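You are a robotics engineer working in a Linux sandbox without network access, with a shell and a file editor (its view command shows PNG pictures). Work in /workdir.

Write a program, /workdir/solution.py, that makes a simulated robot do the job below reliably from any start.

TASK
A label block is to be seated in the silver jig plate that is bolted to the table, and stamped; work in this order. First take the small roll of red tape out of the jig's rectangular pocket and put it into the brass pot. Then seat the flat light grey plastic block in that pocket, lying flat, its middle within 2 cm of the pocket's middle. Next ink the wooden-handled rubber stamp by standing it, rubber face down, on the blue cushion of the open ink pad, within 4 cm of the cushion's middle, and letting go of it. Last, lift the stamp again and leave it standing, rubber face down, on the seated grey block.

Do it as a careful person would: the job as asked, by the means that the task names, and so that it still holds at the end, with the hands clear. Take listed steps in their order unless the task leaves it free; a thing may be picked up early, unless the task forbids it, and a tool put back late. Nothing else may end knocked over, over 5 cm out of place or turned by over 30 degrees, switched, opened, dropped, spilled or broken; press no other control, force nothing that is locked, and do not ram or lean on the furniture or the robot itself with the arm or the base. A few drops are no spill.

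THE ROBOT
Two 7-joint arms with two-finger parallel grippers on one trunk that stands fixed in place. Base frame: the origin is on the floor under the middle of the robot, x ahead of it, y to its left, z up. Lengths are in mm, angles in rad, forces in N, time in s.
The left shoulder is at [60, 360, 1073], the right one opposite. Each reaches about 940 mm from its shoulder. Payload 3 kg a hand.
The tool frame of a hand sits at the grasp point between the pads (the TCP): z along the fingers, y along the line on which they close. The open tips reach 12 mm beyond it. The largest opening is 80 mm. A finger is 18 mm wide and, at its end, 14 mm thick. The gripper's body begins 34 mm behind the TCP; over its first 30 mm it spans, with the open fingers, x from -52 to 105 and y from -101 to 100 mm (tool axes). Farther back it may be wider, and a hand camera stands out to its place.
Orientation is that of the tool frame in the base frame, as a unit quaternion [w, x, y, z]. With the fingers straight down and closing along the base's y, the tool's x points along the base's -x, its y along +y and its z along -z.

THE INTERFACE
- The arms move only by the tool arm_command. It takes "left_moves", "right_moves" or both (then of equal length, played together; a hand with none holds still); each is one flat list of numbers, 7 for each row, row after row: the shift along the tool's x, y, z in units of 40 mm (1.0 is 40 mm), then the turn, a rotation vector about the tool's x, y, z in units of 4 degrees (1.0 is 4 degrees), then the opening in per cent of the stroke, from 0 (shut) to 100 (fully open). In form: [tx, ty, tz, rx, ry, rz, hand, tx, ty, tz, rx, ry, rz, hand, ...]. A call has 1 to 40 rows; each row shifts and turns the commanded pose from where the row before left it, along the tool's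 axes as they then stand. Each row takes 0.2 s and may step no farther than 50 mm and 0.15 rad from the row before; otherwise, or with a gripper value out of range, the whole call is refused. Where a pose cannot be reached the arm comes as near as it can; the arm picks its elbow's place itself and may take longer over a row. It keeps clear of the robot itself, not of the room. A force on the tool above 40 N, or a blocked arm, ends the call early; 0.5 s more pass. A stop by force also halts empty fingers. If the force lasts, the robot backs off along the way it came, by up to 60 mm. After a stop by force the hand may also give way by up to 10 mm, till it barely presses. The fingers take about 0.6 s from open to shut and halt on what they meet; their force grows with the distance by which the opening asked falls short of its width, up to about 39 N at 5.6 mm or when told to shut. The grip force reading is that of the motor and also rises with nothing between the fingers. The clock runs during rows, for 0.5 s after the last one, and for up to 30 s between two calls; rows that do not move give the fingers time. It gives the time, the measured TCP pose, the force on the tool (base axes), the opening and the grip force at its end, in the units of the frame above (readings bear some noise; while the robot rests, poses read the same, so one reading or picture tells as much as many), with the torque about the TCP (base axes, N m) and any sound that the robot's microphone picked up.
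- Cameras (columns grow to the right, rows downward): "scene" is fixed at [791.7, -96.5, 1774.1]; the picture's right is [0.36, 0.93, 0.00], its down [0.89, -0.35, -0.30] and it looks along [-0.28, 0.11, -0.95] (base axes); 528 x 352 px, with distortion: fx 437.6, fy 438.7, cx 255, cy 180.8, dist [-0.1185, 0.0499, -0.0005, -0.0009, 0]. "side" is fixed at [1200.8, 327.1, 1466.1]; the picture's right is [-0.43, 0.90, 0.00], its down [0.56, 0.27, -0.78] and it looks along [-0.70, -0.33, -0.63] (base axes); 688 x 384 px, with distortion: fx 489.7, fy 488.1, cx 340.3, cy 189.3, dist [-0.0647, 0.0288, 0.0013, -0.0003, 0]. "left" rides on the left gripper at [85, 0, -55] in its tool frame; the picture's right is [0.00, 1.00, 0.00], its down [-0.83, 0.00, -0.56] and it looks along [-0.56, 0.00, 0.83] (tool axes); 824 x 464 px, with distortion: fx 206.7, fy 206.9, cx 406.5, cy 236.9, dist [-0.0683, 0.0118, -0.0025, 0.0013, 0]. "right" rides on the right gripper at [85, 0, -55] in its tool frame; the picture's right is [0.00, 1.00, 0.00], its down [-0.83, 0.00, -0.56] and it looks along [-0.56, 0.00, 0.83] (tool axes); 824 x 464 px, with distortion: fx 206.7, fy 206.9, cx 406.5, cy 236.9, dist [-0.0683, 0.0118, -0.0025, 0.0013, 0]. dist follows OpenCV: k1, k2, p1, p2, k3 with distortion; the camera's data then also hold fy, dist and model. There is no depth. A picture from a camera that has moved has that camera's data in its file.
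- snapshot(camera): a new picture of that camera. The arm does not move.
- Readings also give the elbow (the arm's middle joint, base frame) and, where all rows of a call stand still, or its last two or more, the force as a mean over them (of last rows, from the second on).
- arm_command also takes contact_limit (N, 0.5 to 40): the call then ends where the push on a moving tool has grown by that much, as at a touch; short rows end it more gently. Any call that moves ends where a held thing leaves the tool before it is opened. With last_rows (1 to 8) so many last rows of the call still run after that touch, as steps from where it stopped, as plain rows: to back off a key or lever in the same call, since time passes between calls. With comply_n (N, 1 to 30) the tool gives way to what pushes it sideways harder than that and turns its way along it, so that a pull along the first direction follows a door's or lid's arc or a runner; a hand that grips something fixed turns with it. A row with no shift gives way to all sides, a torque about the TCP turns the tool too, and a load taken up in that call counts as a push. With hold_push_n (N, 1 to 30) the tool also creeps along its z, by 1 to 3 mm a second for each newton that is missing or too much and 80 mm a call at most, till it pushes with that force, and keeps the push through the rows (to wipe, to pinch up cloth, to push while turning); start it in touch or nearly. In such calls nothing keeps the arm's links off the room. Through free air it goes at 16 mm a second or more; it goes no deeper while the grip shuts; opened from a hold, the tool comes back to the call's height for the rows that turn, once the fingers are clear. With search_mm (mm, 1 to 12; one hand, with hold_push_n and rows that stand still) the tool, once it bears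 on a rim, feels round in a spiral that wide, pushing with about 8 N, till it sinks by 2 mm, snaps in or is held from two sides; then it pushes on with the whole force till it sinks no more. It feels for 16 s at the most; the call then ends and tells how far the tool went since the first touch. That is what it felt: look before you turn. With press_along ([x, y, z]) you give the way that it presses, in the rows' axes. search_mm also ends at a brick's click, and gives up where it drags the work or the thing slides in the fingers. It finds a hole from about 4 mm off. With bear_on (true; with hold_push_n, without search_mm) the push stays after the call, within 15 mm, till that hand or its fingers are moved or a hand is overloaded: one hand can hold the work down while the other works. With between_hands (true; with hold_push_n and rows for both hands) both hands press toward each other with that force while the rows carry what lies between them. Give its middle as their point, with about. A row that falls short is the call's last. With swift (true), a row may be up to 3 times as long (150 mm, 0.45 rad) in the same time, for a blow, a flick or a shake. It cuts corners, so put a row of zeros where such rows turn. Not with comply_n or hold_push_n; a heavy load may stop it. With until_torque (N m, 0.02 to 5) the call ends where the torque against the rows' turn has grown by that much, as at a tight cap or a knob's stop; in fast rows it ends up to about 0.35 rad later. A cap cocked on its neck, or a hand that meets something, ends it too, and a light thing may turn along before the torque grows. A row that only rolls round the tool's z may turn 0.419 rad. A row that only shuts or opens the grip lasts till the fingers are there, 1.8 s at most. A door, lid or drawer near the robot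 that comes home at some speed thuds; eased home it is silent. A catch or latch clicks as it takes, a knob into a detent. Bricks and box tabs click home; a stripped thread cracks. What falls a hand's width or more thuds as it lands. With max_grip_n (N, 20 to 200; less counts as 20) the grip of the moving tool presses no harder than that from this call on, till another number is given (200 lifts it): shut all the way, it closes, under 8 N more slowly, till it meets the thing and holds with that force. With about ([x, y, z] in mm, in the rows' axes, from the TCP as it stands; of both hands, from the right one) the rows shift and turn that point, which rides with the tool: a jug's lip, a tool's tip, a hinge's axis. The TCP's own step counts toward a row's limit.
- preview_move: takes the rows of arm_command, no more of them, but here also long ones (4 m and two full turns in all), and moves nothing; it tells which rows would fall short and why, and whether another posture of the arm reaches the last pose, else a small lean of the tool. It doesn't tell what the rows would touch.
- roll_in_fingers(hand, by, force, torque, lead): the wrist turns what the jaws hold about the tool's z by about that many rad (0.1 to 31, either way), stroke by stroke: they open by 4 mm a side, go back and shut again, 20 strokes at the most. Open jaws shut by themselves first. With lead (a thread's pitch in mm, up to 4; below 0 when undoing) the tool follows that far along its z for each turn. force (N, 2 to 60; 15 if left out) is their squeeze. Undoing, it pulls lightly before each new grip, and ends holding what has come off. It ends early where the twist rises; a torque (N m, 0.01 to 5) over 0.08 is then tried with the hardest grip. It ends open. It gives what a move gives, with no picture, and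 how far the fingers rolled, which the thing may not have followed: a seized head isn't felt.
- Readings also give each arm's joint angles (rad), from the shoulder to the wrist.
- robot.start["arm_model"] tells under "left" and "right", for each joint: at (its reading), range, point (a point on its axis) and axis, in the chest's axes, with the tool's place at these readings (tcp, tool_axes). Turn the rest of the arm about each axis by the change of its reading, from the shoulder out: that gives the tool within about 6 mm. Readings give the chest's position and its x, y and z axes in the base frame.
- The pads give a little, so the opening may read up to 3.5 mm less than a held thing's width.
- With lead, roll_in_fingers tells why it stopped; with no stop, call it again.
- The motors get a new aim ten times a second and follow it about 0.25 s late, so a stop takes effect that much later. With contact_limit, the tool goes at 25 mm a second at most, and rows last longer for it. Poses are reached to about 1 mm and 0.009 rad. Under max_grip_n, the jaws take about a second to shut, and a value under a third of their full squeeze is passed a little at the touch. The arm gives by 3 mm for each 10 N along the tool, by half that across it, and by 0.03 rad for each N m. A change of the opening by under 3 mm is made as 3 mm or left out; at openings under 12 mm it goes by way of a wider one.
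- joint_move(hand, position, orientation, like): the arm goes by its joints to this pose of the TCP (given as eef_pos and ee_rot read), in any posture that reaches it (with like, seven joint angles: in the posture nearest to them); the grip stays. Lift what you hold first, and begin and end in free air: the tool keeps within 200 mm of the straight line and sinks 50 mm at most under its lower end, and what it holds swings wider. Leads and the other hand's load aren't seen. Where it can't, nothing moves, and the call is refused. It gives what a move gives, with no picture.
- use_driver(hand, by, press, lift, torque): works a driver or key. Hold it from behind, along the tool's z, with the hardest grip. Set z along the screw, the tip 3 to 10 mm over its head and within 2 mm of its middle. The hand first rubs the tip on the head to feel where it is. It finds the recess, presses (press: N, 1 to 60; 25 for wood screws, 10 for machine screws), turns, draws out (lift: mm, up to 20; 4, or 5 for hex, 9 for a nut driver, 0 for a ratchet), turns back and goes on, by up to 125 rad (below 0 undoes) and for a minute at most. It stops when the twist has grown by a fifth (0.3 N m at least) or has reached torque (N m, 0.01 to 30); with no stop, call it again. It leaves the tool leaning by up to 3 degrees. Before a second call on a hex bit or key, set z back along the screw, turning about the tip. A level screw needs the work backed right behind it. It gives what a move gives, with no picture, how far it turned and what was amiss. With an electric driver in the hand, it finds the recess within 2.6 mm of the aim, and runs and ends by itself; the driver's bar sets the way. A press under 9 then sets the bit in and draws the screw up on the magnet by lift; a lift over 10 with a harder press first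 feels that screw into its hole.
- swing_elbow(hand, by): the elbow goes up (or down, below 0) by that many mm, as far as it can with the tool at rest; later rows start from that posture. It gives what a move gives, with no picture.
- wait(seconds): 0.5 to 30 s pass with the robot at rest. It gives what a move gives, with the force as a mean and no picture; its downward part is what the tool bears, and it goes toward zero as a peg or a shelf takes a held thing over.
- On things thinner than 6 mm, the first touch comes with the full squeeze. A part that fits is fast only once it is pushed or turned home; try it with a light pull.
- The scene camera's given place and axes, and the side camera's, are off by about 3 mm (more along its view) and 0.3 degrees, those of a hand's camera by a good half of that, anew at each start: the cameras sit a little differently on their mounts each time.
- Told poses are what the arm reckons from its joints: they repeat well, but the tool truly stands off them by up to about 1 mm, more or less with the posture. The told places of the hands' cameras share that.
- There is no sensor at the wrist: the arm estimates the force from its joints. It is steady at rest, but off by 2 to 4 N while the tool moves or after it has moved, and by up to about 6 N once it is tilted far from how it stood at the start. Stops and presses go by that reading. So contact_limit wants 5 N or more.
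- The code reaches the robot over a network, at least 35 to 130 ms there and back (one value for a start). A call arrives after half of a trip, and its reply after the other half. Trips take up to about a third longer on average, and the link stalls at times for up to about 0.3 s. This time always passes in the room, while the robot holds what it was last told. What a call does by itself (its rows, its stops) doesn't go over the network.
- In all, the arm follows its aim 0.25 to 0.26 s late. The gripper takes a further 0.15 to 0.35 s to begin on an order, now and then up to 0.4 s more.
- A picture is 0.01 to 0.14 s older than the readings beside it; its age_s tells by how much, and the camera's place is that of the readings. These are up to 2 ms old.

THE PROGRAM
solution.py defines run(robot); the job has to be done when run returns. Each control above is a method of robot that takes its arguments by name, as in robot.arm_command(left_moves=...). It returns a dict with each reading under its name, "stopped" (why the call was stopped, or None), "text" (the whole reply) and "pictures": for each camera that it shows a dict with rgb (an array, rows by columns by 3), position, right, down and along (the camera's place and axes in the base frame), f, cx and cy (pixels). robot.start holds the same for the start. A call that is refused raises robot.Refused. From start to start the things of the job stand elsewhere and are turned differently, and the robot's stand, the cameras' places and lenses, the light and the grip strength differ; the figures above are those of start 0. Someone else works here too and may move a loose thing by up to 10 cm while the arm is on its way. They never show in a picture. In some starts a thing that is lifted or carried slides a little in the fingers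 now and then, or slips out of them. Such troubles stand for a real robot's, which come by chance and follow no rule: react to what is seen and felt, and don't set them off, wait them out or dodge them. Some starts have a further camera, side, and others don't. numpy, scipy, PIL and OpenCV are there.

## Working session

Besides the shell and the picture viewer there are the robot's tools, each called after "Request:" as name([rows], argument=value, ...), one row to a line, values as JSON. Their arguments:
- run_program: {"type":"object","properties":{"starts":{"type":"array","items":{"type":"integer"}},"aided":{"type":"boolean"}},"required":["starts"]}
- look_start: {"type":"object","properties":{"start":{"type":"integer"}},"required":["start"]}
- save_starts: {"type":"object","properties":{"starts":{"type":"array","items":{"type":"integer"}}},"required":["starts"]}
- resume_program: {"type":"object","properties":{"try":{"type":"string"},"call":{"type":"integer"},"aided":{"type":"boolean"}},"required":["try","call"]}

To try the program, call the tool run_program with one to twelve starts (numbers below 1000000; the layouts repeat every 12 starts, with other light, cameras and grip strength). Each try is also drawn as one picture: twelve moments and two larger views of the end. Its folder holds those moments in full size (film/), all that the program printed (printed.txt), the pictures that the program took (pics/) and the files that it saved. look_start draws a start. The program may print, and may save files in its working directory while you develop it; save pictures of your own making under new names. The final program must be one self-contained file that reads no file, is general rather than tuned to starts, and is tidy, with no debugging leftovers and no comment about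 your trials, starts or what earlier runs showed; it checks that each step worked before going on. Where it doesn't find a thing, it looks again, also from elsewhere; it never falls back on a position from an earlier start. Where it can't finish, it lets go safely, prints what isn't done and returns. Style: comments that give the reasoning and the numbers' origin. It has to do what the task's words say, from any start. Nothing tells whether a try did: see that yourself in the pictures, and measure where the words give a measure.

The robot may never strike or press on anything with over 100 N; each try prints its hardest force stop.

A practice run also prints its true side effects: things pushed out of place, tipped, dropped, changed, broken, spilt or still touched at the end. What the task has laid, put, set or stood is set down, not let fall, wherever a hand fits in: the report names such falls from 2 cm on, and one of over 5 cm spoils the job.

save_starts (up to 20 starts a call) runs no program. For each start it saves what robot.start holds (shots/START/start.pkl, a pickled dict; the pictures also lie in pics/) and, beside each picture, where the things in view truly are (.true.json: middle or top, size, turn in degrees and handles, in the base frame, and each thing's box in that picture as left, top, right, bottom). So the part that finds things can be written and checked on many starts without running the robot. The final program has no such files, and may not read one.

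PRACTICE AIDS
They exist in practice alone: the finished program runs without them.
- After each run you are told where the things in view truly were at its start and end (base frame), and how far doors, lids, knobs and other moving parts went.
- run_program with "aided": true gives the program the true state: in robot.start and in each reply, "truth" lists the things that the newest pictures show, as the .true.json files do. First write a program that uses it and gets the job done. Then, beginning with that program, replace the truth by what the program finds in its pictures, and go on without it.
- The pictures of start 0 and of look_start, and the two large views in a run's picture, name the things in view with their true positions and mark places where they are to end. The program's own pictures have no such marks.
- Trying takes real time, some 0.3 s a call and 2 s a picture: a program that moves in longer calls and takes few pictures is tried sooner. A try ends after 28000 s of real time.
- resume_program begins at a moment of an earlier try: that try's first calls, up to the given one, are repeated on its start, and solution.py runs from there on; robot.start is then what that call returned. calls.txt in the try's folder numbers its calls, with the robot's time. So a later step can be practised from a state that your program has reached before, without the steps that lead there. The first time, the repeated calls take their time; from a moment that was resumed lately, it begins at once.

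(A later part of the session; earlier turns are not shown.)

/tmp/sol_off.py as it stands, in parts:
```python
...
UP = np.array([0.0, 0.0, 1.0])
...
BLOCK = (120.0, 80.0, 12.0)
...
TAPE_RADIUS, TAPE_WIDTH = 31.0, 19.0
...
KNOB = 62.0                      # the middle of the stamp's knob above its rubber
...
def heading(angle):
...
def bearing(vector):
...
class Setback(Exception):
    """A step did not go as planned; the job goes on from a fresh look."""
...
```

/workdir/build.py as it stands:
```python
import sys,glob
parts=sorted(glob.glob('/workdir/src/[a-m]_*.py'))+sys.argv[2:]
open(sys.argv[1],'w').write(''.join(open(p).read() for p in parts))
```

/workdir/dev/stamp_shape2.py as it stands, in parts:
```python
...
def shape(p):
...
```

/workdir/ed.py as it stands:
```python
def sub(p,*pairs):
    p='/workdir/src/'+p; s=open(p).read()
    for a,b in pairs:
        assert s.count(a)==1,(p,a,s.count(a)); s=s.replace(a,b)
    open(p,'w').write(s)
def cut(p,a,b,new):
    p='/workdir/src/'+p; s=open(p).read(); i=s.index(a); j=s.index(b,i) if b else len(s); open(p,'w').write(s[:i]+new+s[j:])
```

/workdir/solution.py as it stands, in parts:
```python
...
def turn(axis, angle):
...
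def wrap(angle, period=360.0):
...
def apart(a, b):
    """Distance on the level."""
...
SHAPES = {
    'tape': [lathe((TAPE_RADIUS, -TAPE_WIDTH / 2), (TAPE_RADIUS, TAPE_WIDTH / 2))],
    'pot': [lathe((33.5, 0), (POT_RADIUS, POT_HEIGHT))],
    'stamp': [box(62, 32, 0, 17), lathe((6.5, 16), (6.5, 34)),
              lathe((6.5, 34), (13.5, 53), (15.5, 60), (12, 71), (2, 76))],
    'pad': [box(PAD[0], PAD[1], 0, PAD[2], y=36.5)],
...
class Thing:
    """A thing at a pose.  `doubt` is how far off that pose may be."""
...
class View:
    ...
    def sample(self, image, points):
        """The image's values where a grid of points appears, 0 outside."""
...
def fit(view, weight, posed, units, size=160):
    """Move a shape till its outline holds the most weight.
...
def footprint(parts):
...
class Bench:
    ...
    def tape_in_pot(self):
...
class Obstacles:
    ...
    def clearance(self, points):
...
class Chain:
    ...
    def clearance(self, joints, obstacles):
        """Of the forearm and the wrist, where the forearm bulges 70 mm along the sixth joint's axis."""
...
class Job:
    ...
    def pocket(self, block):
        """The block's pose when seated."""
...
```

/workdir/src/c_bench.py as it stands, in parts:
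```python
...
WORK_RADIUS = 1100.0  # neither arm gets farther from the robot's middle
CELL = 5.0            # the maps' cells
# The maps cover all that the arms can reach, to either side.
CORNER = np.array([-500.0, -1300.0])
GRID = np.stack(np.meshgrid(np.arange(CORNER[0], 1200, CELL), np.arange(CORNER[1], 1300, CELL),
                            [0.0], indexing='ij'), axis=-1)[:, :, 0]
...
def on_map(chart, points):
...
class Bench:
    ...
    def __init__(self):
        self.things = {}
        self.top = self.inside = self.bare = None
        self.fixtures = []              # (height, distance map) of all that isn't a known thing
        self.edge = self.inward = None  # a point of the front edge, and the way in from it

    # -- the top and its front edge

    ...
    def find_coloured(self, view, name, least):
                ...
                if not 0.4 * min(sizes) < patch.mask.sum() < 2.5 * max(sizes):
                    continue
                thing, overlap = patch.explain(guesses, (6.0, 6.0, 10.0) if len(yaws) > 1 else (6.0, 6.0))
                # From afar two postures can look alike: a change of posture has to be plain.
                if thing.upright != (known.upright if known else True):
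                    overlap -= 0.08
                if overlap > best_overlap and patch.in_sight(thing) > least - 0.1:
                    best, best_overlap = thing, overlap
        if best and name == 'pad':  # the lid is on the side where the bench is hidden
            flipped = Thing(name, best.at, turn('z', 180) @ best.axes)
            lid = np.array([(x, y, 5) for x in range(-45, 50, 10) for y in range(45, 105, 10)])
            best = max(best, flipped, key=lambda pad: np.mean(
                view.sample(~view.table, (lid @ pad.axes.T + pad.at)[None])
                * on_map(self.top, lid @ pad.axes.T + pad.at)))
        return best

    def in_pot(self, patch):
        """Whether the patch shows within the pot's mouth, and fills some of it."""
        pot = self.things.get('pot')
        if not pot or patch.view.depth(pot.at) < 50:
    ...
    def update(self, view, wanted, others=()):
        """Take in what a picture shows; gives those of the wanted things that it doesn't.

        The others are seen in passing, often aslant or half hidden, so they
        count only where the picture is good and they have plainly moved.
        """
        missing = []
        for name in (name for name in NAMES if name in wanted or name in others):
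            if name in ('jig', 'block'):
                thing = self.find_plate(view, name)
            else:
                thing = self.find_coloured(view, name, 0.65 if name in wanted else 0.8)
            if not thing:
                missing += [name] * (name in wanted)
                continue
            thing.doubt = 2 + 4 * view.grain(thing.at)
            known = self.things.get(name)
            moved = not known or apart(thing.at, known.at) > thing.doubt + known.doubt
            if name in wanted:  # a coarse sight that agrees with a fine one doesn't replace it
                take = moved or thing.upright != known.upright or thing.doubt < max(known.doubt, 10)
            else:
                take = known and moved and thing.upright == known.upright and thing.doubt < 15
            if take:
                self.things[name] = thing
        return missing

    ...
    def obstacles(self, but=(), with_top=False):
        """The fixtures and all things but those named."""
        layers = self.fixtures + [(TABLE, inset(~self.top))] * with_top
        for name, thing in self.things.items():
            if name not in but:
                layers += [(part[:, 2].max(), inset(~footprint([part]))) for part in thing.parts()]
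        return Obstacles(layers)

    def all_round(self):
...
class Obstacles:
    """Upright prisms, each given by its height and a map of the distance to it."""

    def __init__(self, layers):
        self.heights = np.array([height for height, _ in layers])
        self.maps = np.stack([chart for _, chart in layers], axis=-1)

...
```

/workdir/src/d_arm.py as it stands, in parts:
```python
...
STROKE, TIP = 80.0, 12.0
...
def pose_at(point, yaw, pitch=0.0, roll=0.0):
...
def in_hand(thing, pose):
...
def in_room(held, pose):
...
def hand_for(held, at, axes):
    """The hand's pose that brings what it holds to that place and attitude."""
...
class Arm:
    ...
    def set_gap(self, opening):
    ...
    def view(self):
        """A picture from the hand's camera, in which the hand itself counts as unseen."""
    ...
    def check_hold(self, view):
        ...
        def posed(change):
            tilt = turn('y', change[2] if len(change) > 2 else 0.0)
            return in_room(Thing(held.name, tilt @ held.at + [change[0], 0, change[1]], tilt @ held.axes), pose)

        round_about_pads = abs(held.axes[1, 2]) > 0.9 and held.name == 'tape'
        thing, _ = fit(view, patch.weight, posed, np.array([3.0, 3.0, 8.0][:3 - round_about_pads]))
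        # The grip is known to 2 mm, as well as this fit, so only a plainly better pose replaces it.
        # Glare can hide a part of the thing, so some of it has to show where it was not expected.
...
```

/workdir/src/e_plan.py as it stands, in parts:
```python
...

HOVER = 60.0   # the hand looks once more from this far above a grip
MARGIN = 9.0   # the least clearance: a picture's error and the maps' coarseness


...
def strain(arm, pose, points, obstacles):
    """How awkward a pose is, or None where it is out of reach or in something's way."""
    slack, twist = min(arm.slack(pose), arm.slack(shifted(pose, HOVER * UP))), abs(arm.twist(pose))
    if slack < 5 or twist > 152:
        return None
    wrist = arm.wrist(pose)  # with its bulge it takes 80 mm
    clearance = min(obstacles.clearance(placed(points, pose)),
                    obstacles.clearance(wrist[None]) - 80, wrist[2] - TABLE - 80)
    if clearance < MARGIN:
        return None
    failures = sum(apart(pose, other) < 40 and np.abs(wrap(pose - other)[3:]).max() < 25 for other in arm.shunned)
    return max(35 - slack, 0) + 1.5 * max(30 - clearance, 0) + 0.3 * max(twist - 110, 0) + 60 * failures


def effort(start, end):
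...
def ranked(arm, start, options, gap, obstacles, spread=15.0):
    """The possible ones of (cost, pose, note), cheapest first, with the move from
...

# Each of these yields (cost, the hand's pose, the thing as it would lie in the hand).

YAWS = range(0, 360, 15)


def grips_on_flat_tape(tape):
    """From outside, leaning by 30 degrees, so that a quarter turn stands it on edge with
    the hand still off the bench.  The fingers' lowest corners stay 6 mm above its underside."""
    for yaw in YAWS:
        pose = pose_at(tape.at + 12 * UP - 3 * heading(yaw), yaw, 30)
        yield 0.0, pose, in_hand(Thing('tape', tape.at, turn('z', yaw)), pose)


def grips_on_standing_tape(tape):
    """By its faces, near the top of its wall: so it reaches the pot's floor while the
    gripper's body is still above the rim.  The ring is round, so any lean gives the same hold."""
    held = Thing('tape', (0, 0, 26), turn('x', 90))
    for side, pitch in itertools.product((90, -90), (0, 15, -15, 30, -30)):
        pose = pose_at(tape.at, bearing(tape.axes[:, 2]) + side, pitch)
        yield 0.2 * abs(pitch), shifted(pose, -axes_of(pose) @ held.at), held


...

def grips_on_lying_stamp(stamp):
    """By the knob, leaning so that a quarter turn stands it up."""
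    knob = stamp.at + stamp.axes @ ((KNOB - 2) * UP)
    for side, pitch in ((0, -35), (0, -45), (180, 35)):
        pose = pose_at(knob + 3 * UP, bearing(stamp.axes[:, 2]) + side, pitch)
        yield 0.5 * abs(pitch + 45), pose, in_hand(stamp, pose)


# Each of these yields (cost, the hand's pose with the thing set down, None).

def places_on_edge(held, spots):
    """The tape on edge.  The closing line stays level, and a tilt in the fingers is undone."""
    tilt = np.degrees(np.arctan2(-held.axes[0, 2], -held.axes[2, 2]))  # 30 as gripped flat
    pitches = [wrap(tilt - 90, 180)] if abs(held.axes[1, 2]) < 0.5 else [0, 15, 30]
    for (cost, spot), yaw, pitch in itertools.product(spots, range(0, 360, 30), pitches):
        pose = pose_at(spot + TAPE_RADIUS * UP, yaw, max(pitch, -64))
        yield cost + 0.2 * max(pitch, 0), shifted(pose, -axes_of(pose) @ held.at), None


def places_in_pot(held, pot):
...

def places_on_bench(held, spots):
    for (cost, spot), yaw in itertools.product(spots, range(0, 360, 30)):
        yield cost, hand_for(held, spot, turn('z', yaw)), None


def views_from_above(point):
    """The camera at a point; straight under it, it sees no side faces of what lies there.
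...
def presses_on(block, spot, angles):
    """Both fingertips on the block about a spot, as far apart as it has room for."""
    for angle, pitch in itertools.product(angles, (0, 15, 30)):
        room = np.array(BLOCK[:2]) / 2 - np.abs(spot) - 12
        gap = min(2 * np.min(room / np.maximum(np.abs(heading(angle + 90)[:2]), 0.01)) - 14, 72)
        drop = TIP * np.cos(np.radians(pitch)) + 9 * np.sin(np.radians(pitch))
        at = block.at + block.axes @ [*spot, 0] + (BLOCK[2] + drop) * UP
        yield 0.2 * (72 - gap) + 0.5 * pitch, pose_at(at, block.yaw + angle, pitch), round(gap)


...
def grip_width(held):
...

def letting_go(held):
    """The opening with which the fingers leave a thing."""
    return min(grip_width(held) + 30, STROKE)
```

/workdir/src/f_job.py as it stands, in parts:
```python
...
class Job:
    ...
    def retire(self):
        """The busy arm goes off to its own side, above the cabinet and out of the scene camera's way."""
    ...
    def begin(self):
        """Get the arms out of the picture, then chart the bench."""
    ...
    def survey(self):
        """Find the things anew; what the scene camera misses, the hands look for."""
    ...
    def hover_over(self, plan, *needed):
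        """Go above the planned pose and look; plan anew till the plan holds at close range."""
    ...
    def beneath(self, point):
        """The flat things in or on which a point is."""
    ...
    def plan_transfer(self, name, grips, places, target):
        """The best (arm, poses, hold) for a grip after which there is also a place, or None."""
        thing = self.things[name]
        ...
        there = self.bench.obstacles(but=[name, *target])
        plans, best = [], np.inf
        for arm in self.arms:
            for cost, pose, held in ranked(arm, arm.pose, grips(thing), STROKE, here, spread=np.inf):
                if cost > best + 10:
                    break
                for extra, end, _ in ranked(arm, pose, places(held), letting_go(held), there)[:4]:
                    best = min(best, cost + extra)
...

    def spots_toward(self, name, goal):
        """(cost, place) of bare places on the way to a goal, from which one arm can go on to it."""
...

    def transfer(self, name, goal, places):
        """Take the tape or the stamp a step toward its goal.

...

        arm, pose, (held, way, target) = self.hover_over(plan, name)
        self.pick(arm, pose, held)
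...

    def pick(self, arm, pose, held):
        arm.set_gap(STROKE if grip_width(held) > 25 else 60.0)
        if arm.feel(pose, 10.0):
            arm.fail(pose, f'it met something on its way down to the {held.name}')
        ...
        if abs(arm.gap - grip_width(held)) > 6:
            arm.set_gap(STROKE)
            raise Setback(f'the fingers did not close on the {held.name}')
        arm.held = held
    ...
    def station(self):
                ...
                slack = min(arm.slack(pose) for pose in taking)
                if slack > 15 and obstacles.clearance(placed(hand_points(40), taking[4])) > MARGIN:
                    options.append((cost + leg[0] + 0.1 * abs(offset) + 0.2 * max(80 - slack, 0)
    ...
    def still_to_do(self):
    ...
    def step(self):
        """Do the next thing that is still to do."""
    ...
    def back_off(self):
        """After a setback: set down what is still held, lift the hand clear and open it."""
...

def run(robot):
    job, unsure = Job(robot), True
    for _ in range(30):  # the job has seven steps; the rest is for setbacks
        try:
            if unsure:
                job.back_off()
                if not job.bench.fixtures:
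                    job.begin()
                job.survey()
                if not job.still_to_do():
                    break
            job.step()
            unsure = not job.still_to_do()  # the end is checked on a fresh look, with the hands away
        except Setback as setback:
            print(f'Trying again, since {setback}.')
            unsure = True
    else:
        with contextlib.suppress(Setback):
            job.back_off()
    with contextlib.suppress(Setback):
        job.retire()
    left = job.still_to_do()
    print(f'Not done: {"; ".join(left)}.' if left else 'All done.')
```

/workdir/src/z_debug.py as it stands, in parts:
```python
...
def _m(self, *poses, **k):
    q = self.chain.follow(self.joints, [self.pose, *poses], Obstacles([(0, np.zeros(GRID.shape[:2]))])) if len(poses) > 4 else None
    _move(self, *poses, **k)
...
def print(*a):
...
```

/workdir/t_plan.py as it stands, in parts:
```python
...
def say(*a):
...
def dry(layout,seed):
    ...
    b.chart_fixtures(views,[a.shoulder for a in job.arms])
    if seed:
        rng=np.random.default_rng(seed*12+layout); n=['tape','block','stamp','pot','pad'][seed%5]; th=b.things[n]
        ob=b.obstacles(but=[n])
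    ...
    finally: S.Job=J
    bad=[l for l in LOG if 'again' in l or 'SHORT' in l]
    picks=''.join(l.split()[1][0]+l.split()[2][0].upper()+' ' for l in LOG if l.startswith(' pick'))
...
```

View /tmp/a.png

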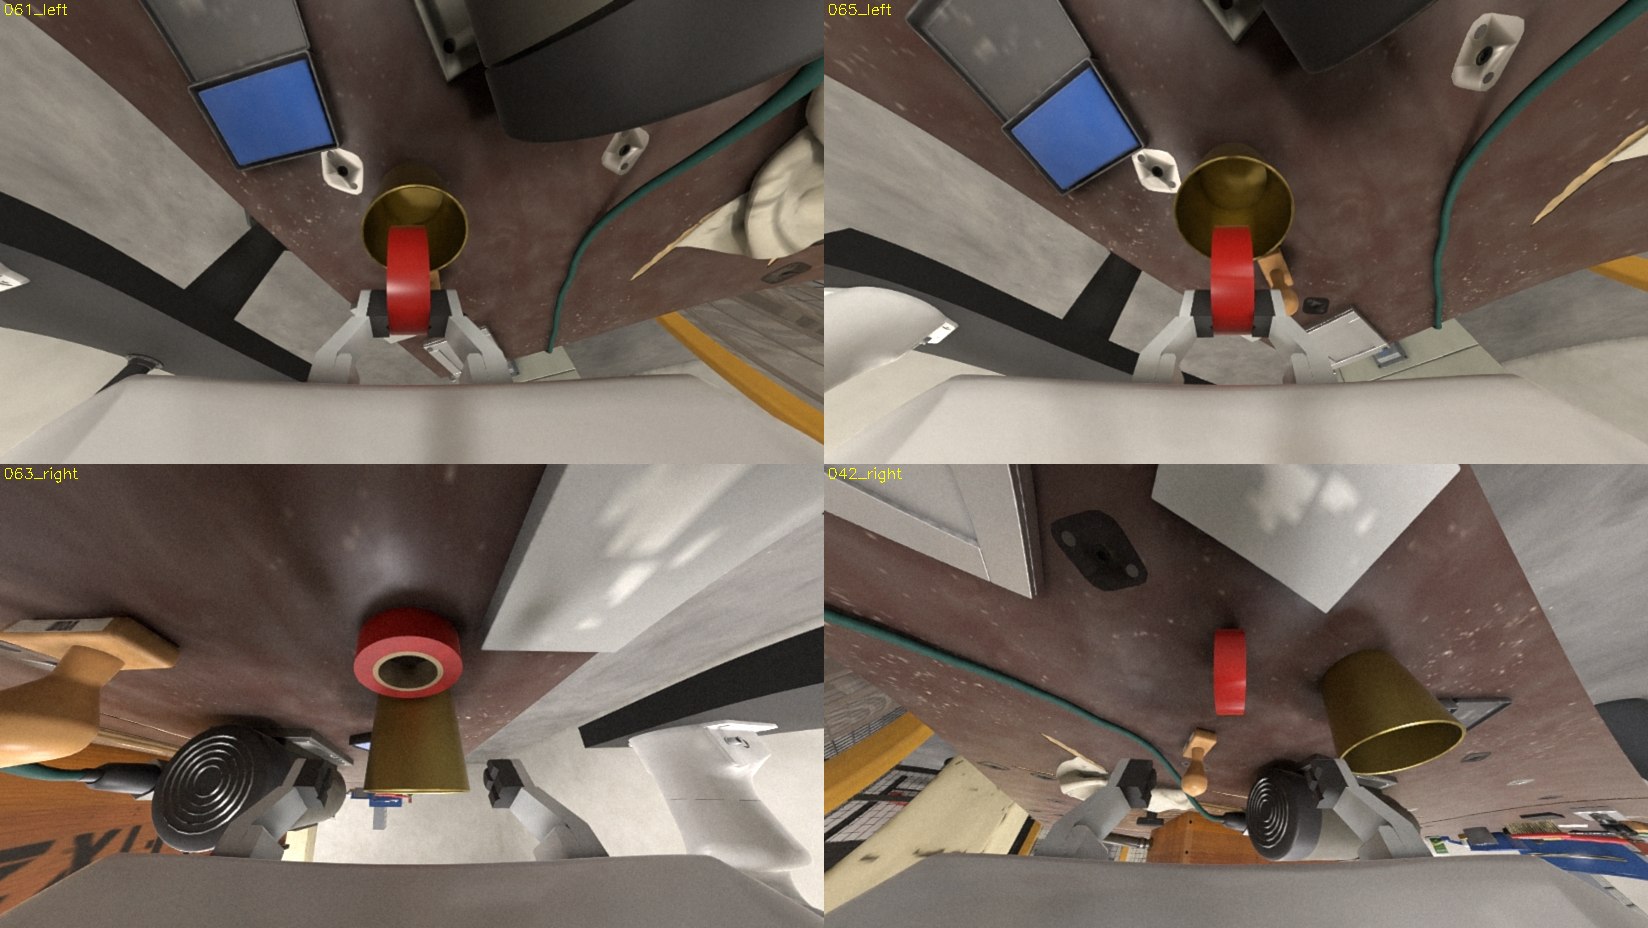

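```bash
cd /workdir; nproc; python3 - <<'E'
from ed import sub, cut
sub('c_bench.py',
("""        if best and name == 'pad':  # the lid is on the side where the bench is hidden
            flipped = Thing(name, best.at, turn('z', 180) @ best.axes)
            lid = np.array([(x, y, 5) for x in range(-45, 50, 10) for y in range(45, 105, 10)])
            best = max(best, flipped, key=lambda pad: np.mean(
                view.sample(~view.table, (lid @ pad.axes.T + pad.at)[None])
                * on_map(self.top, lid @ pad.axes.T + pad.at)))
        return best
""",
"""        if best and name == 'pad':
            best = max(best, Thing(name, best.at, turn('z', 180) @ best.axes), key=lambda pad: self.lid_fits(view, pad))
        return best

    def lid_fits(self, view, pad):
        \"\"\"The pad's lid is on the side where grey hides the bench, and stays on its side once that is known.\"\"\"
        if 'pad' in self.things:
            return -abs(wrap(pad.yaw - self.things['pad'].yaw))
        lid = np.array([(x, y, 5) for x in range(-45, 50, 10) for y in range(45, 105, 10)]) @ pad.axes.T + pad.at
        return np.mean(view.sample(~view.table & ~view.colour['pot'], lid[None]) * on_map(self.top, lid))
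"""),
("""        count only where the picture is good and they have plainly moved.
""","""        count only where the picture is good and they have plainly moved, by
        no more than the 100 mm that the other worker may move them.
"""),
("""                take = known and moved and thing.upright == known.upright and thing.doubt < 15
""","""                take = (known and moved and apart(thing.at, known.at) < 130
                        and thing.upright == known.upright and thing.doubt < 15)
"""))
sub('d_arm.py',
("""            tilt = turn('y', change[2] if len(change) > 2 else 0.0)
            return in_room(Thing(held.name, tilt @ held.at + [change[0], 0, change[1]], tilt @ held.axes), pose)

        round_about_pads = abs(held.axes[1, 2]) > 0.9 and held.name == 'tape'
        thing, _ = fit(view, patch.weight, posed, np.array([3.0, 3.0, 8.0][:3 - round_about_pads]))
""","""            out, aside, tilt = np.append(change, (0, 0))[:3]
            return in_room(Thing(held.name, turn('y', tilt) @ held.at + [aside, 0, out], turn('y', tilt) @ held.axes), pose)

        # Held by its faces the tape shows only its rim, which tells no more than how far it has slid out.
        by_faces = held.name == 'tape' and abs(held.axes[1, 2]) > 0.9
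        thing, _ = fit(view, patch.weight, posed, np.array([3.0] if by_faces else [3.0, 3.0, 8.0]))
"""))
E
python3 build.py solution.py src/z_debug.py; cat off.py; cat t_scene.py | head -40; time python3 t_plan.py 0:1 0:2
```

```text
2
import json,cv2,numpy as np,subprocess,importlib,sys
subprocess.run(['python3','build.py','/tmp/sol_off.py']); sys.path.insert(0,'/tmp')
import sol_off as S
def pic(p):
    d=json.load(open(p+'.json')); d['rgb']=cv2.imread(p+'.png')[...,::-1]; return d
import sys,time,os; os.system('python3 build.py /tmp/sol.py'); sys.path.insert(0,'/tmp')
from sol import *; import data
np.set_printoptions(precision=1,suppress=True,linewidth=200)
TN={'tape':'tape','pot':'pot','stamp':'stamp','pad':'cushion','block':'block','jig':'jig'}
for s in ([int(a) for a in sys.argv[1:]] or data.starts()):
    st=data.start(s); T=data.truth_of(s); t0=time.time()
    v=View(st['pictures']['scene']); b=Bench(); b.find_top([v])
    out=f"{s:6d} n{wrap(b.inward-T['jig'][3]-90):5.1f} e{b.from_edge(T['jig'][:3])-110:5.1f}"
    for n in ('pad','jig','block','pot','tape','stamp'):
        th=b.find_plate(v,n) if n in('jig','block') else b.find_coloured(v,n)
        if th is None: out+=f' |{n} ---- MISS ----'; continue
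        b.things[n]=th; t=T[TN[n]]
        out+=f" |{n} {apart(th.at,t):4.1f}"+(f" {wrap(th.yaw-t[3],360 if n=='pad' else 180):4.0f}" if n not in('pot','tape') else '')+f" {th.overlap:.2f}"+('' if th.upright else ' LYING')
    print(out,f'{time.time()-t0:.1f}s')
0:1 All done. tL tL sL sL  press 2 hops 3 rows 565 link 32 cpu 11 trouble 0 moved block [630. -14. 780.] [689. -35. 780.]
0:2 All done. tL tL sL sL  press 2 hops 4 rows 541 link 36 cpu 12 trouble 0 moved stamp [802.  83. 780.] [733.  53. 780.]
real	0m25.204s
user	0m24.615s
sys	0m0.500s
```

```bash
cd /workdir; grep -n "MARGIN" src/*.py; python3 - <<'E'
from ed import sub, cut
sub('c_bench.py',
("""The pad's lid is on the side where grey hides the bench, and stays on its side once that is known.""","""The pad's lid is on the side where the bench is hidden, and stays there once that is known."""),
("""CELL = 5.0            # the maps' cells
""","""CELL = 5.0            # the maps' cells
MARGIN = 9.0          # the hand's least clearance: a picture's error and the maps' coarseness
TIGHT = 1.0           # the same where nothing else works; a brush then ends the move, by touch
"""),
("""        self.edge = self.inward = None  # a point of the front edge, and the way in from it
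""","""        self.edge = self.inward = None  # a point of the front edge, and the way in from it
        self.margin = MARGIN
"""),
("        return Obstacles(layers)\n","        return Obstacles(layers, self.margin)\n"),
("""    def __init__(self, layers):
""","""    def __init__(self, layers, margin):
        self.margin = margin
"""))
sub('z_debug.py',("Obstacles([(0, np.zeros(GRID.shape[:2]))])","Obstacles([(0, np.zeros(GRID.shape[:2]))], 0)"))
sub('e_plan.py',
("""HOVER = 60.0   # the hand looks once more from this far above a grip
MARGIN = 9.0   # the least clearance: a picture's error and the maps' coarseness
""","""HOVER = 60.0  # the hand looks once more from this far above a grip
"""),
("""    if clearance < MARGIN:
        return None
    failures = sum(apart(pose, other) < 40 and np.abs(wrap(pose - other)[3:]).max() < 25 for other in arm.shunned)
""","""    failures = sum(apart(pose, other) < 40 and np.abs(wrap(pose - other)[3:]).max() < 25 for other in arm.shunned)
    if clearance < obstacles.margin or failures > 2:
        return None
"""),
("""def grips_on_flat_tape(tape):
    \"\"\"From outside, leaning by 30 degrees, so that a quarter turn stands it on edge with
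    the hand still off the bench.  The fingers' lowest corners stay 6 mm above its underside.\"\"\"
    for yaw in YAWS:
        pose = pose_at(tape.at + 12 * UP - 3 * heading(yaw), yaw, 30)
        yield 0.0, pose, in_hand(Thing('tape', tape.at, turn('z', yaw)), pose)
""","""def grips_on_flat_tape(tape, pitches=(30,)):
    \"\"\"From outside, leaning by 30 degrees, so that a quarter turn stands it on edge with
    the hand still off the bench.  The fingers' lowest corners stay 6 mm above its underside.\"\"\"
    for yaw, pitch in itertools.product(YAWS, pitches):
        pose = pose_at(tape.at + (tips_below(pitch) - 3) * UP - 0.1 * pitch * heading(yaw), yaw, pitch)
        yield 0.0, pose, in_hand(Thing('tape', tape.at, turn('z', yaw)), pose)


def grips_on_hemmed_in_tape(tape):
    \"\"\"Leaning the other way, with the camera up, the hand gets close to tall neighbours.\"\"\"
    return grips_on_flat_tape(tape, (15, 0, -15, -30, -45))
"""),
("""# Each of these yields (cost, the hand's pose, the thing as it would lie in the hand).

YAWS = range(0, 360, 15)
""","""YAWS = range(0, 360, 15)


def tips_below(pitch):
    \"\"\"How far the fingers' lowest corners are under the TCP.\"\"\"
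    return TIP * math.cos(math.radians(pitch)) + 9 * math.sin(math.radians(abs(pitch)))


# Each of these yields (cost, the hand's pose, the thing as it would lie in the hand).
"""),
("""def places_on_bench(held, spots):
    for (cost, spot), yaw in itertools.product(spots, range(0, 360, 30)):
        yield cost, hand_for(held, spot, turn('z', yaw)), None
""","""def places_on_bench(held, spots):
    \"\"\"The stamp standing, or the tape flat.\"\"\"
    lift = TAPE_WIDTH / 2 * (held.name == 'tape')
    for (cost, spot), yaw in itertools.product(spots, range(0, 360, 30)):
        yield cost, hand_for(held, spot + lift * UP, turn('z', yaw)), None
"""),
("""        drop = TIP * np.cos(np.radians(pitch)) + 9 * np.sin(np.radians(pitch))
        at = block.at + block.axes @ [*spot, 0] + (BLOCK[2] + drop) * UP
""","""        at = block.at + block.axes @ [*spot, 0] + (BLOCK[2] + tips_below(pitch)) * UP
"""),
("""def letting_go(held):
    \"\"\"The opening with which the fingers leave a thing.\"\"\"
""","""def opening_for(held):
    \"\"\"The opening with which the fingers come to a thing and leave it.\"\"\"
"""))
import re
p='src/f_job.py'; s=open(p).read(); s=s.replace('letting_go','opening_for').replace('> MARGIN','> obstacles.margin'); open(p,'w').write(s)
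sub('f_job.py',
("""        plans, best = [], np.inf
        for arm in self.arms:
            for cost, pose, held in ranked(arm, arm.pose, grips(thing), STROKE, here, spread=np.inf):
""","""        plans, best, grips = [], np.inf, list(grips(thing))
        for arm in self.arms:
            for cost, pose, held in ranked(arm, arm.pose, grips, opening_for(grips[0][2]), here, spread=np.inf):
"""),
("        arm.set_gap(STROKE if grip_width(held) > 25 else 60.0)\n","        arm.set_gap(opening_for(held))\n"),
("""            arm.set_gap(STROKE)
            raise Setback(f'the fingers did not close""","""            arm.set_gap(opening_for(held))
            raise Setback(f'the fingers did not close"""))
cut('f_job.py',"    def transfer(self, name, goal, places):","        arm, pose, (held, way, target) = self.hover_over(plan, name)",
'''    def ways_for(self, name, goal, places):
        """(grips, places, what is at those places) for the tape or the stamp, the most direct first.

        Where it can't go to its goal in one grip (the tape lies flat, or no
        arm reaches both ends) it is set on a bare place on the way.
        """
        thing, at = self.things[name], self.things[goal].at
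        spots = self.spots_toward(name, at)
        if name == 'stamp':
            grips = grips_on_standing_stamp if thing.upright else grips_on_lying_stamp
            yield grips, places, self.beneath(at)
            yield grips, lambda held: places_on_bench(held, spots), []
        elif not thing.upright:
            yield grips_on_standing_tape, places, [goal]
            yield grips_on_standing_tape, lambda held: places_on_edge(held, spots), []
        else:
            yield grips_on_flat_tape, lambda held: places_on_edge(held, spots), []
            obstacles = self.bench.obstacles(but=[name])
            roomy = [(cost, spot) for cost, spot in spots if apart(spot, thing.at) > 40 and any(
                ranked(arm, arm.pose, grips_on_flat_tape(Thing(name, spot + TAPE_WIDTH / 2 * UP, np.eye(3))),
                       STROKE, obstacles) for arm in self.arms)]
            yield grips_on_hemmed_in_tape, lambda held: places_on_bench(held, roomy), []

    def transfer(self, name, goal, places):
        """Take the tape or the stamp a step toward its goal."""
        def plan():
            for grips, way, target in self.ways_for(name, goal, places):
                found = self.plan_transfer(name, grips, way, target)
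                if found:
                    return found[0], found[1], (found[2], way, target)
            raise Setback(f'no hand can take the {name} on')

''')
cut('f_job.py',"def run(robot):",None,
'''def run(robot):
    job, unsure, setbacks = Job(robot), True, 0
    for _ in range(30):  # the job has seven steps; the rest is for setbacks
        try:
            if unsure:
                job.back_off()
                if not job.bench.fixtures:
                    job.begin()
                job.survey()
                if not job.still_to_do():
                    break
            job.step()
            setbacks = 0
            unsure = not job.still_to_do()  # the end is checked on a fresh look, with the hands away
        except Setback as setback:
            print(f'A setback: {setback}.')
            unsure, setbacks = True, setbacks + 1
            if setbacks == 10:
                break
        job.bench.margin = MARGIN if setbacks < 2 else TIGHT
    if setbacks:
        with contextlib.suppress(Setback):
            job.back_off()
    with contextlib.suppress(Setback):
        job.retire()
    left = job.still_to_do()
    print(f'Not done: {"; ".join(left)}.' if left else 'All done.')
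''')
E
grep -n "MARGIN" src/*.py; sed -n 1,30p data.py
```

```text
src/e_plan.py:5:MARGIN = 9.0   # the least clearance: a picture's error and the maps' coarseness
src/e_plan.py:20:    if clearance < MARGIN:
src/f_job.py:290:                if slack > 15 and obstacles.clearance(placed(hand_points(40), taking[4])) > MARGIN:
src/f_job.py:309:                       for share in np.linspace(0, 1, 6)) > MARGIN:
src/c_bench.py:8:MARGIN = 9.0          # the hand's least clearance: a picture's error and the maps' coarseness
src/c_bench.py:44:        self.margin = MARGIN
src/f_job.py:507:        job.bench.margin = MARGIN if setbacks < 2 else TIGHT
import json,glob,pickle,os,numpy as np
def starts(): return sorted(int(x) for x in os.listdir('shots'))
_lay={}
def truth_of(s):
    k=s%12
    if k not in _lay:
        T={}
        for s2 in starts():
            if s2%12==k:
                for f in glob.glob(f'shots/{s2}/pics/*.true.json'):
                    for t in json.load(open(f))['things']: T[t['name']+('_top' if 'top' in t else '')]=t
        N={'insulating tape':'tape','brass oil pot':'pot','plastic test coupon':'block','pocket of the coupon jig_top':'jig','rubber stamp':'stamp','ink pad_top':'cushion','ink pad':'pad','spindle tool':'spindle'}
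        _lay[k]={N[n]:np.array(t.get('centre',t.get('top'))+[t['yaw']]) for n,t in T.items() if n in N}
    return _lay[k]
def start(s): return pickle.load(open(f'shots/{s}/start.pkl','rb'))
```

```bash
cd /workdir; python3 - <<'E'
s=open('t_plan.py').read()
s=s.replace("""    if seed:
        rng""","""    if seed>=100:
        rng=np.random.default_rng(seed*12+layout); T=b.things
        if seed<200:
            n='tape'; ends=(T['jig'].at,T['pot'].at); job.still_to_do=lambda:['tape']*(not b.tape_in_pot())
        else:
            n='stamp'; job.inked=bool(rng.integers(2)); ends=(T['pad'].at,T['jig'].at if job.inked else T['stamp'].at); job.seated=True
            T['tape']=S.Thing('tape',T['pot'].at+35*S.UP,S.turn('x',90),5); T['block']=job.pocket(T['block'])
        ob=b.obstacles(but=[n])
        for _ in range(500):
            at=ends[0]+rng.uniform(0,1)*(ends[1]-ends[0])+rng.uniform(0,70)*S.heading(rng.uniform(0,360))
            ax=S.turn('z',rng.uniform(0,360))@([np.eye(3),S.turn('x',90)][seed%2] if n=='tape' else [np.eye(3),S.turn('x',91),S.turn('x',91),S.turn('y',109)][seed%4])
            at[2]=780-min((np.vstack(S.SHAPES[n])@ax.T)[:,2].min(),0)
            new=S.Thing(n,at,ax,5); pts=S.GRID[S.footprint(new.parts())]+780*S.UP
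            if ob.clearance(pts)>0 and S.on_map(b.inside,at)>35: T[n]=new; say('put',n,at,'upright' if new.upright else 'lying',ob.clearance(pts)); break
    elif seed:
        rng""").replace("'again' in l","'setback' in l")
open('t_plan.py','w').write(s)
E
python3 build.py solution.py src/z_debug.py
A=""; for s in 100 101 102 103; do for l in 0 1 2 3 4 5 6 7 8 9 10 11; do A="$A $l:$s"; done; done
B=""; for s in 200 201 202 203; do for l in 0 1 2 3 4 5 6 7 8 9 10 11; do B="$B $l:$s"; done; done
export OMP_NUM_THREADS=1 OPENBLAS_NUM_THREADS=1
(timeout 560 python3 t_plan.py $A > /tmp/pa.txt 2>&1 &) ; sleep 3; timeout 560 python3 t_plan.py $B > /tmp/pb.txt 2>&1; sleep 5; grep -c . /tmp/pa.txt /tmp/pb.txt; grep -v "trouble 0" /tmp/pa.txt /tmp/pb.txt | cut -c1-260; grep -E "(t. ){3}" /tmp/pa.txt | cut -c1-150
```

```text
/tmp/pa.txt:48
/tmp/pb.txt:48
/tmp/pa.txt:10:100 All done. tR tR  press 0 hops 1 rows 189 link 11 cpu 3 trouble 2 put tape [ 693. -131.  790.] upright 5.0 A setback: no hand can take the tape on.
/tmp/pa.txt:11:100 All done. tL tL  press 0 hops 0 rows 261 link 36 cpu 3 trouble 2 put tape [764. -13. 790.] upright 45.0 A setback: no hand can take the tape on.
/tmp/pa.txt:0:101 Not done: tape.  press 0 hops 0 rows 40 link 99 cpu 1 trouble 10 put tape [664.  73. 811.] lying 5.0 A setback: no hand can take the tape on.
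/tmp/pa.txt:2:101 Not done: tape.  press 0 hops 0 rows 38 link 99 cpu 1 trouble 10 put tape [756. -79. 811.] lying 5.0 A setback: no hand can take the tape on.
/tmp/pa.txt:6:101 All done. tL  press 0 hops 0 rows 134 link 99 cpu 1 trouble 2 put tape [620.  62. 811.] lying 26.968997955322266 A setback: no hand can take the tape on.
/tmp/pa.txt:8:101 All done. tL  press 0 hops 0 rows 140 link 99 cpu 1 trouble 2 put tape [707.  16. 811.] lying 37.95349884033203 A setback: no hand can take the tape on.
/tmp/pa.txt:10:101 Not done: tape.  press 0 hops 0 rows 44 link 99 cpu 1 trouble 10 put tape [656.   4. 811.] lying 5.0 A setback: no hand can take the tape on.
/tmp/pa.txt:11:101 Not done: tape.  press 0 hops 0 rows 46 link 99 cpu 1 trouble 10 put tape [666. 141. 811.] lying 10.984498977661133 A setback: no hand can take the tape on.
/tmp/pa.txt:4:102 All done. tL tL  press 0 hops 1 rows 237 link 36 cpu 2 trouble 2 put tape [709. -77. 790.] upright 5.0 A setback: no hand can take the tape on.
/tmp/pa.txt:7:103 All done. tR  press 0 hops 0 rows 150 link 99 cpu 1 trouble 2 put tape [ 755. -106.  811.] lying 7.0 A setback: no hand can take the tape on.
/tmp/pa.txt:8:103 Not done: tape.  press 0 hops 0 rows 42 link 99 cpu 1 trouble 10 put tape [690.  39. 811.] lying 5.0 A setback: no hand can take the tape on.
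/tmp/pb.txt:2:201 Not done: inking the stamp; standing the  press 0 hops 0 rows 38 link 99 cpu 1 trouble 10 put stamp [766. 107. 797.] lying 26.968997955322266 A setback: no hand can take the stamp on.
/tmp/pb.txt:3:201 Not done: inking the stamp; standing the  press 0 hops 0 rows 46 link 99 cpu 1 trouble 10 put stamp [716. 159. 797.] lying 10.0 A setback: no hand can take the stamp on.
/tmp/pb.txt:5:201 Not done: inking the stamp; standing the  press 0 hops 0 rows 30 link 99 cpu 1 trouble 10 put stamp [ 562. -325.  797.] lying 7.0 A setback: no hand can take the stamp on.
/tmp/pb.txt:6:201 Not done: inking the stamp; standing the  press 0 hops 0 rows 42 link 99 cpu 1 trouble 10 put stamp [840. 131. 797.] lying 25.0 A setback: no hand can take the stamp on.
/tmp/pb.txt:7:201 Not done: standing the stamp on the bloc  press 0 hops 0 rows 42 link 99 cpu 1 trouble 10 put stamp [ 695. -165.  797.] lying 10.0 A setback: no hand can take the stamp on.
/tmp/pb.txt:9:201 Not done: standing the stamp on the bloc  press 0 hops 0 rows 40 link 99 cpu 1 trouble 10 put stamp [608. 219. 797.] lying 5.0 A setback: no hand can take the stamp on.
/tmp/pb.txt:10:201 All done. sL  press 0 hops 1 rows 127 link 55 cpu 1 trouble 2 put stamp [600. 265. 797.] lying 5.0 A setback: no hand can take the stamp on.
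/tmp/pb.txt:11:201 Not done: standing the stamp on the bloc  press 0 hops 0 rows 46 link 99 cpu 1 trouble 10 put stamp [654. -19. 797.] lying 70.0 A setback: no hand can take the stamp on.
/tmp/pb.txt:0:202 Not done: inking the stamp; standing the  press 0 hops 0 rows 40 link 99 cpu 1 trouble 10 put stamp [811.  66. 797.] lying 28.0 A setback: no hand can take the stamp on.
/tmp/pb.txt:3:202 Not done: inking the stamp; standing the  press 0 hops 0 rows 46 link 99 cpu 1 trouble 10 put stamp [588. 134. 797.] lying 5.0 A setback: no hand can take the stamp on.
/tmp/pb.txt:5:202 Not done: standing the stamp on the bloc  press 0 hops 0 rows 30 link 99 cpu 3 trouble 10 put stamp [ 332. -495.  797.] lying 28.0 A setback: no hand can take the stamp on.
/tmp/pb.txt:6:202 Not done: standing the stamp on the bloc  press 0 hops 0 rows 42 link 99 cpu 1 trouble 10 put stamp [641. 279. 797.] lying 42.968997955322266 A setback: no hand can take the stamp on.
/tmp/pb.txt:7:202 Not done: inking the stamp; standing the  press 0 hops 0 rows 42 link 99 cpu 1 trouble 10 put stamp [ 714. -100.  797.] lying 85.0 A setback: no hand can take the stamp on.
/tmp/pb.txt:10:202 Not done: inking the stamp; standing the  press 0 hops 0 rows 44 link 99 cpu 1 trouble 10 put stamp [777. 138. 797.] lying 35.968997955322266 A setback: no hand can take the stamp on.
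/tmp/pb.txt:11:202 Not done: inking the stamp; standing the  press 0 hops 0 rows 46 link 99 cpu 1 trouble 10 put stamp [819.  37. 797.] lying 62.99999237060547 A setback: no hand can take the stamp on.
/tmp/pb.txt:0:203 Not done: standing the stamp on the bloc  press 0 hops 0 rows 40 link 99 cpu 1 trouble 10 put stamp [680.  51. 815.] lying 15.984498977661133 A setback: no hand can take the stamp on.
/tmp/pb.txt:1:203 Not done: inking the stamp; standing the  press 0 hops 0 rows 42 link 99 cpu 1 trouble 10 put stamp [715. 216. 815.] lying 5.0 A setback: no hand can take the stamp on.
/tmp/pb.txt:3:203 All done. sL  press 0 hops 1 rows 137 link 40 cpu 1 trouble 2 put stamp [ 572. -114.  815.] lying 21.0 A setback: no hand can take the stamp on.
/tmp/pb.txt:4:203 Not done: standing the stamp on the bloc  press 0 hops 0 rows 44 link 99 cpu 1 trouble 10 put stamp [727.  68. 815.] lying 41.968997955322266 A setback: no hand can take the stamp on.
/tmp/pb.txt:5:203 Not done: inking the stamp; standing the  press 0 hops 0 rows 30 link 99 cpu 9 trouble 10 put stamp [ 588. -414.  815.] lying 21.0 A setback: no hand can take the stamp on.
/tmp/pb.txt:8:203 Not done: inking the stamp; standing the  press 0 hops 0 rows 42 link 99 cpu 1 trouble 10 put stamp [821.  55. 815.] lying 76.89148712158203 A setback: no hand can take the stamp on.
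/tmp/pb.txt:9:203 Not done: inking the stamp; standing the  press 0 hops 0 rows 40 link 99 cpu 1 trouble 10 put stamp [728. -17. 815.] lying 90.0 A setback: no hand can take the stamp on.
/tmp/pb.txt:10:203 Not done: inking the stamp; standing the  press 0 hops 0 rows 44 link 99 cpu 1 trouble 10 put stamp [851. 119. 815.] lying 17.984500885009766 A setback: no hand can take the stamp on.
/tmp/pb.txt:11:203 Not done: inking the stamp; standing the  press 0 hops 0 rows 46 link 99 cpu 1 trouble 10 put stamp [791.  96. 815.] lying 35.968997955322266 A setback: no hand can take the stamp on.
0:100 All done. tL tR tR  press 0 hops 1 rows 280 link 19 cpu 3 trouble 0 put tape [713.  61. 790.] upright 5.0
9:100 All done. tR tR tL  press 0 hops 0 rows 274 link 69 cpu 4 trouble 0 put tape [736.  -4. 790.] upright 15.0
7:102 All done. tR tR tL  press 0 hops 0 rows 311 link 99 cpu 3 trouble 0 put tape [ 721. -180.  790.] upright 5.0
9:102 All done. tR tR tL  press 0 hops 0 rows 283 link 69 cpu 4 trouble 0 put tape [720.   1. 790.] upright 20.0
```

```bash
cd /workdir; python3 - <<'E'
from ed import sub, cut
cut('e_plan.py',"def grips_on_flat_tape(","def grips_on_standing_tape",
'''def grip_about(thing, point, yaw, pitch, depth):
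    """A grip with the pads about a point and the fingers' lowest corners that deep under it."""
    pose = pose_at(point + (tips_below(pitch) - depth) * UP - 0.1 * pitch * heading(yaw), yaw, pitch)
    return pose, in_hand(thing, pose)


def grips_on_flat_tape(tape):
    """From outside, leaning by 30 degrees, so that a quarter turn stands it on edge with
    the hand still off the bench.  The fingers' lowest corners stay 6 mm above its underside."""
    for yaw in YAWS:
        yield 0.0, *grip_about(Thing('tape', tape.at, turn('z', yaw)), tape.at, yaw, 30, 3.0)


''')
cut('e_plan.py',"def grips_on_lying_stamp(","# Each of these yields (cost, the hand's pose with the thing set down",
'''def grips_on_lying_stamp(stamp):
    """By the knob, from its end, leaning so that a quarter turn stands it up."""
    for (side, pitch), skew in itertools.product(((0, -35), (0, -45), (0, -55), (180, 35)), (0, 20, -20)):
        yaw = bearing(stamp.axes[:, 2]) + side + skew
        yield 0.5 * (abs(pitch + 45) + abs(skew)), *grip_about(stamp, stamp.at + KNOB * stamp.axes[:, 2], yaw, pitch, 9.0)


def grips_anyhow(thing):
    """Any hold that will do to carry the tape or the fallen stamp out of a bad place, lying as it lies."""
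    point, yaws, depth = thing.at, bearing(thing.axes[:, 2]) + np.array([0, 180]), 9.0
    if thing.name == 'stamp':
        point, yaws = point + KNOB * thing.axes[:, 2], np.add.outer(yaws, (0, 20, -20)).ravel()
    elif thing.upright:
        yaws, depth = YAWS, 3.0
    for yaw, pitch in itertools.product(yaws, (30, 15, 0, -15, -30, -45)):
        yield 0.2 * abs(pitch), *grip_about(thing, point, yaw, pitch, depth)


''')
sub('e_plan.py',
("""    \"\"\"The stamp standing, or the tape flat.\"\"\"
    lift = TAPE_WIDTH / 2 * (held.name == 'tape')
    for (cost, spot), yaw in itertools.product(spots, range(0, 360, 30)):
        yield cost, hand_for(held, spot + lift * UP, turn('z', yaw)), None
""","""    for (cost, spot), yaw in itertools.product(spots, range(0, 360, 30)):
        yield cost, hand_for(held, spot, turn('z', yaw)), None


def places_like(held, rests):
    for cost, rest in rests:
        yield cost, hand_for(held, rest.at, rest.axes), None
"""))
cut('f_job.py',"    def ways_for(","    def transfer(",
'''    def rests_for(self, thing, grips, spots):
        """(cost, pose) of the thing lying as it does on one of the spots, where a hand can give it one of the grips."""
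        obstacles = self.bench.obstacles(but=[thing.name])
        for (cost, spot), yaw in itertools.product(spots, range(0, 360, 30)):
            axes = turn('z', yaw) @ thing.axes
            body = np.vstack(SHAPES[thing.name]) @ axes.T
            low, high = body.min(axis=0), body.max(axis=0)
            rest = Thing(thing.name, spot - (*(low + high)[:2] / 2, low[2]), axes)
            costs = [option[0] for arm in self.arms for option in ranked(arm, arm.pose, grips(rest), STROKE, obstacles, 0.0)]
            if costs and (apart(rest.at, thing.at) > 40 or yaw and not thing.upright):
                yield cost + min(costs), rest

    def ways_for(self, name, goal, places):
        """(grips, places, what is at those places) for the tape or the stamp, the most direct first.

        Where it can't go to its goal in one grip (the tape lies flat, or no arm reaches both ends) it is
        stood on a bare place on the way.  Where it has fallen badly it is first laid somewhere better.
        """
        thing, at = self.things[name], self.things[goal].at
        spots = self.spots_toward(name, at)
        if name == 'stamp':
            grips = grips_on_standing_stamp if thing.upright else grips_on_lying_stamp
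            yield grips, places, self.beneath(at)
            yield grips, lambda held: places_on_bench(held, spots), []
        else:
            grips = grips_on_flat_tape if thing.upright else grips_on_standing_tape
            if not thing.upright:
                yield grips, places, [goal]
            yield grips, lambda held: places_on_edge(held, spots), []
        if grips is not grips_on_standing_stamp:
            rests = list(self.rests_for(thing, grips, spots[::2]))
            yield grips_anyhow, lambda held: places_like(held, rests), []

''')
E
cat > mc.sh <<'E'
#!/bin/bash
# mc.sh "seedsA" "seedsB"
A=""; for s in $1; do for l in 0 1 2 3 4 5 6 7 8 9 10 11; do A="$A $l:$s"; done; done
B=""; for s in $2; do for l in 0 1 2 3 4 5 6 7 8 9 10 11; do B="$B $l:$s"; done; done
export OMP_NUM_THREADS=1 OPENBLAS_NUM_THREADS=1
python3 t_plan.py $A > /tmp/pa.txt 2>&1 & sleep 3; python3 t_plan.py $B > /tmp/pb.txt 2>&1; wait
grep -c . /tmp/pa.txt /tmp/pb.txt; grep -h -v "trouble 0" /tmp/pa.txt /tmp/pb.txt | cut -c1-260
E
chmod +x mc.sh; ./mc.sh "100 101 102 103 105" "201 202 203"; grep -E "(s. ){4}" /tmp/pb.txt | cut -c1-150
```

```text
/tmp/pa.txt:60
/tmp/pb.txt:36
10:100 All done. tR tR  press 0 hops 1 rows 189 link 11 cpu 5 trouble 2 put tape [ 693. -131.  790.] upright 5.0 A setback: no hand can take the tape on.
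0:101 Not done: tape.  press 0 hops 0 rows 40 link 99 cpu 5 trouble 10 put tape [664.  73. 811.] lying 5.0 A setback: no hand can take the tape on.
8:103 Not done: tape.  press 0 hops 0 rows 42 link 99 cpu 5 trouble 10 put tape [690.  39. 811.] lying 5.0 A setback: no hand can take the tape on.
7:105 Not done: tape.  press 0 hops 0 rows 42 link 99 cpu 6 trouble 10 put tape [723.  15. 811.] lying 14.0 A setback: no hand can take the tape on.
2:201 Not done: inking the stamp; standing the  press 0 hops 0 rows 38 link 99 cpu 7 trouble 10 put stamp [766. 107. 797.] lying 26.968997955322266 A setback: no hand can take the stamp on.
3:201 Not done: inking the stamp; standing the  press 0 hops 0 rows 46 link 99 cpu 7 trouble 10 put stamp [716. 159. 797.] lying 10.0 A setback: no hand can take the stamp on.
7:201 Not done: standing the stamp on the bloc  press 0 hops 0 rows 42 link 99 cpu 7 trouble 10 put stamp [ 695. -165.  797.] lying 10.0 A setback: no hand can take the stamp on.
0:202 All done. sL sL sL  press 0 hops 0 rows 268 link 63 cpu 8 trouble 2 put stamp [811.  66. 797.] lying 28.0 A setback: no hand can take the stamp on.
3:202 Not done: inking the stamp; standing the  press 0 hops 0 rows 46 link 99 cpu 7 trouble 10 put stamp [588. 134. 797.] lying 5.0 A setback: no hand can take the stamp on.
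6:202 Not done: standing the stamp on the bloc  press 0 hops 0 rows 42 link 99 cpu 8 trouble 10 put stamp [641. 279. 797.] lying 42.968997955322266 A setback: no hand can take the stamp on.
11:202 Not done: inking the stamp; standing the  press 0 hops 0 rows 46 link 99 cpu 7 trouble 10 put stamp [819.  37. 797.] lying 62.99999237060547 A setback: no hand can take the stamp on.
0:203 Not done: standing the stamp on the bloc  press 0 hops 0 rows 40 link 99 cpu 8 trouble 10 put stamp [680.  51. 815.] lying 15.984498977661133 A setback: no hand can take the stamp on.
1:203 Not done: inking the stamp; standing the  press 0 hops 0 rows 42 link 99 cpu 7 trouble 10 put stamp [715. 216. 815.] lying 5.0 A setback: no hand can take the stamp on.
8:203 Not done: inking the stamp; standing the  press 0 hops 0 rows 42 link 99 cpu 8 trouble 10 put stamp [821.  55. 815.] lying 76.89148712158203 A setback: no hand can take the stamp on.
10:203 Not done: inking the stamp; standing the  press 0 hops 0 rows 44 link 99 cpu 8 trouble 10 put stamp [851. 119. 815.] lying 17.984500885009766 A setback: no hand can take the stamp on.
```

```bash
cd /workdir; python3 build.py solution.py src/z_debug.py; ./mc.sh "1 2 3" "4 5 6"
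```

```text
/tmp/pa.txt:36
/tmp/pb.txt:36
3:2 All done. tR tR sL sL  press 2 hops 4 rows 570 link 58 cpu 12 trouble 2 moved stamp [773.  39. 780.] [740. 117. 780.] A setback: no hand can take the stamp on.
4:2 Not done: inking the stamp; standing the tR tR tL  press 2 hops 3 rows 472 link 19 cpu 9 trouble 10 moved stamp [887.  -9. 780.] [956. -70. 780.] A setback: no hand can take the stamp on.
10:2 Not done: inking the stamp; standing the tR tR  press 2 hops 4 rows 357 link 48 cpu 9 trouble 10 moved stamp [871.  18. 780.] [906. -18. 780.] A setback: no hand can take the stamp on.
5:4 Not done: seating the block in the jig;  tR tR  press 0 hops 0 rows 639 link 37 cpu 8 trouble 10 moved pad [ 560. -189.  780.] [ 550. -239.  780.] A setback: the block has no free way to the edge.
11:5 All done. tR tL tL tL sR sR  press 2 hops 2 rows 619 link 26 cpu 17 trouble 1 moved tape [ 717. -239.  800.] [ 815. -249.  790.] A setback: the right arm does not get through: no way leads there.
4:6 Not done: putting the tape into the pot; tR  press 0 hops 1 rows 135 link 15 cpu 9 trouble 10 moved block [668.  33. 780.] [758.  25. 780.] A setback: no hand can take the tape on.
```

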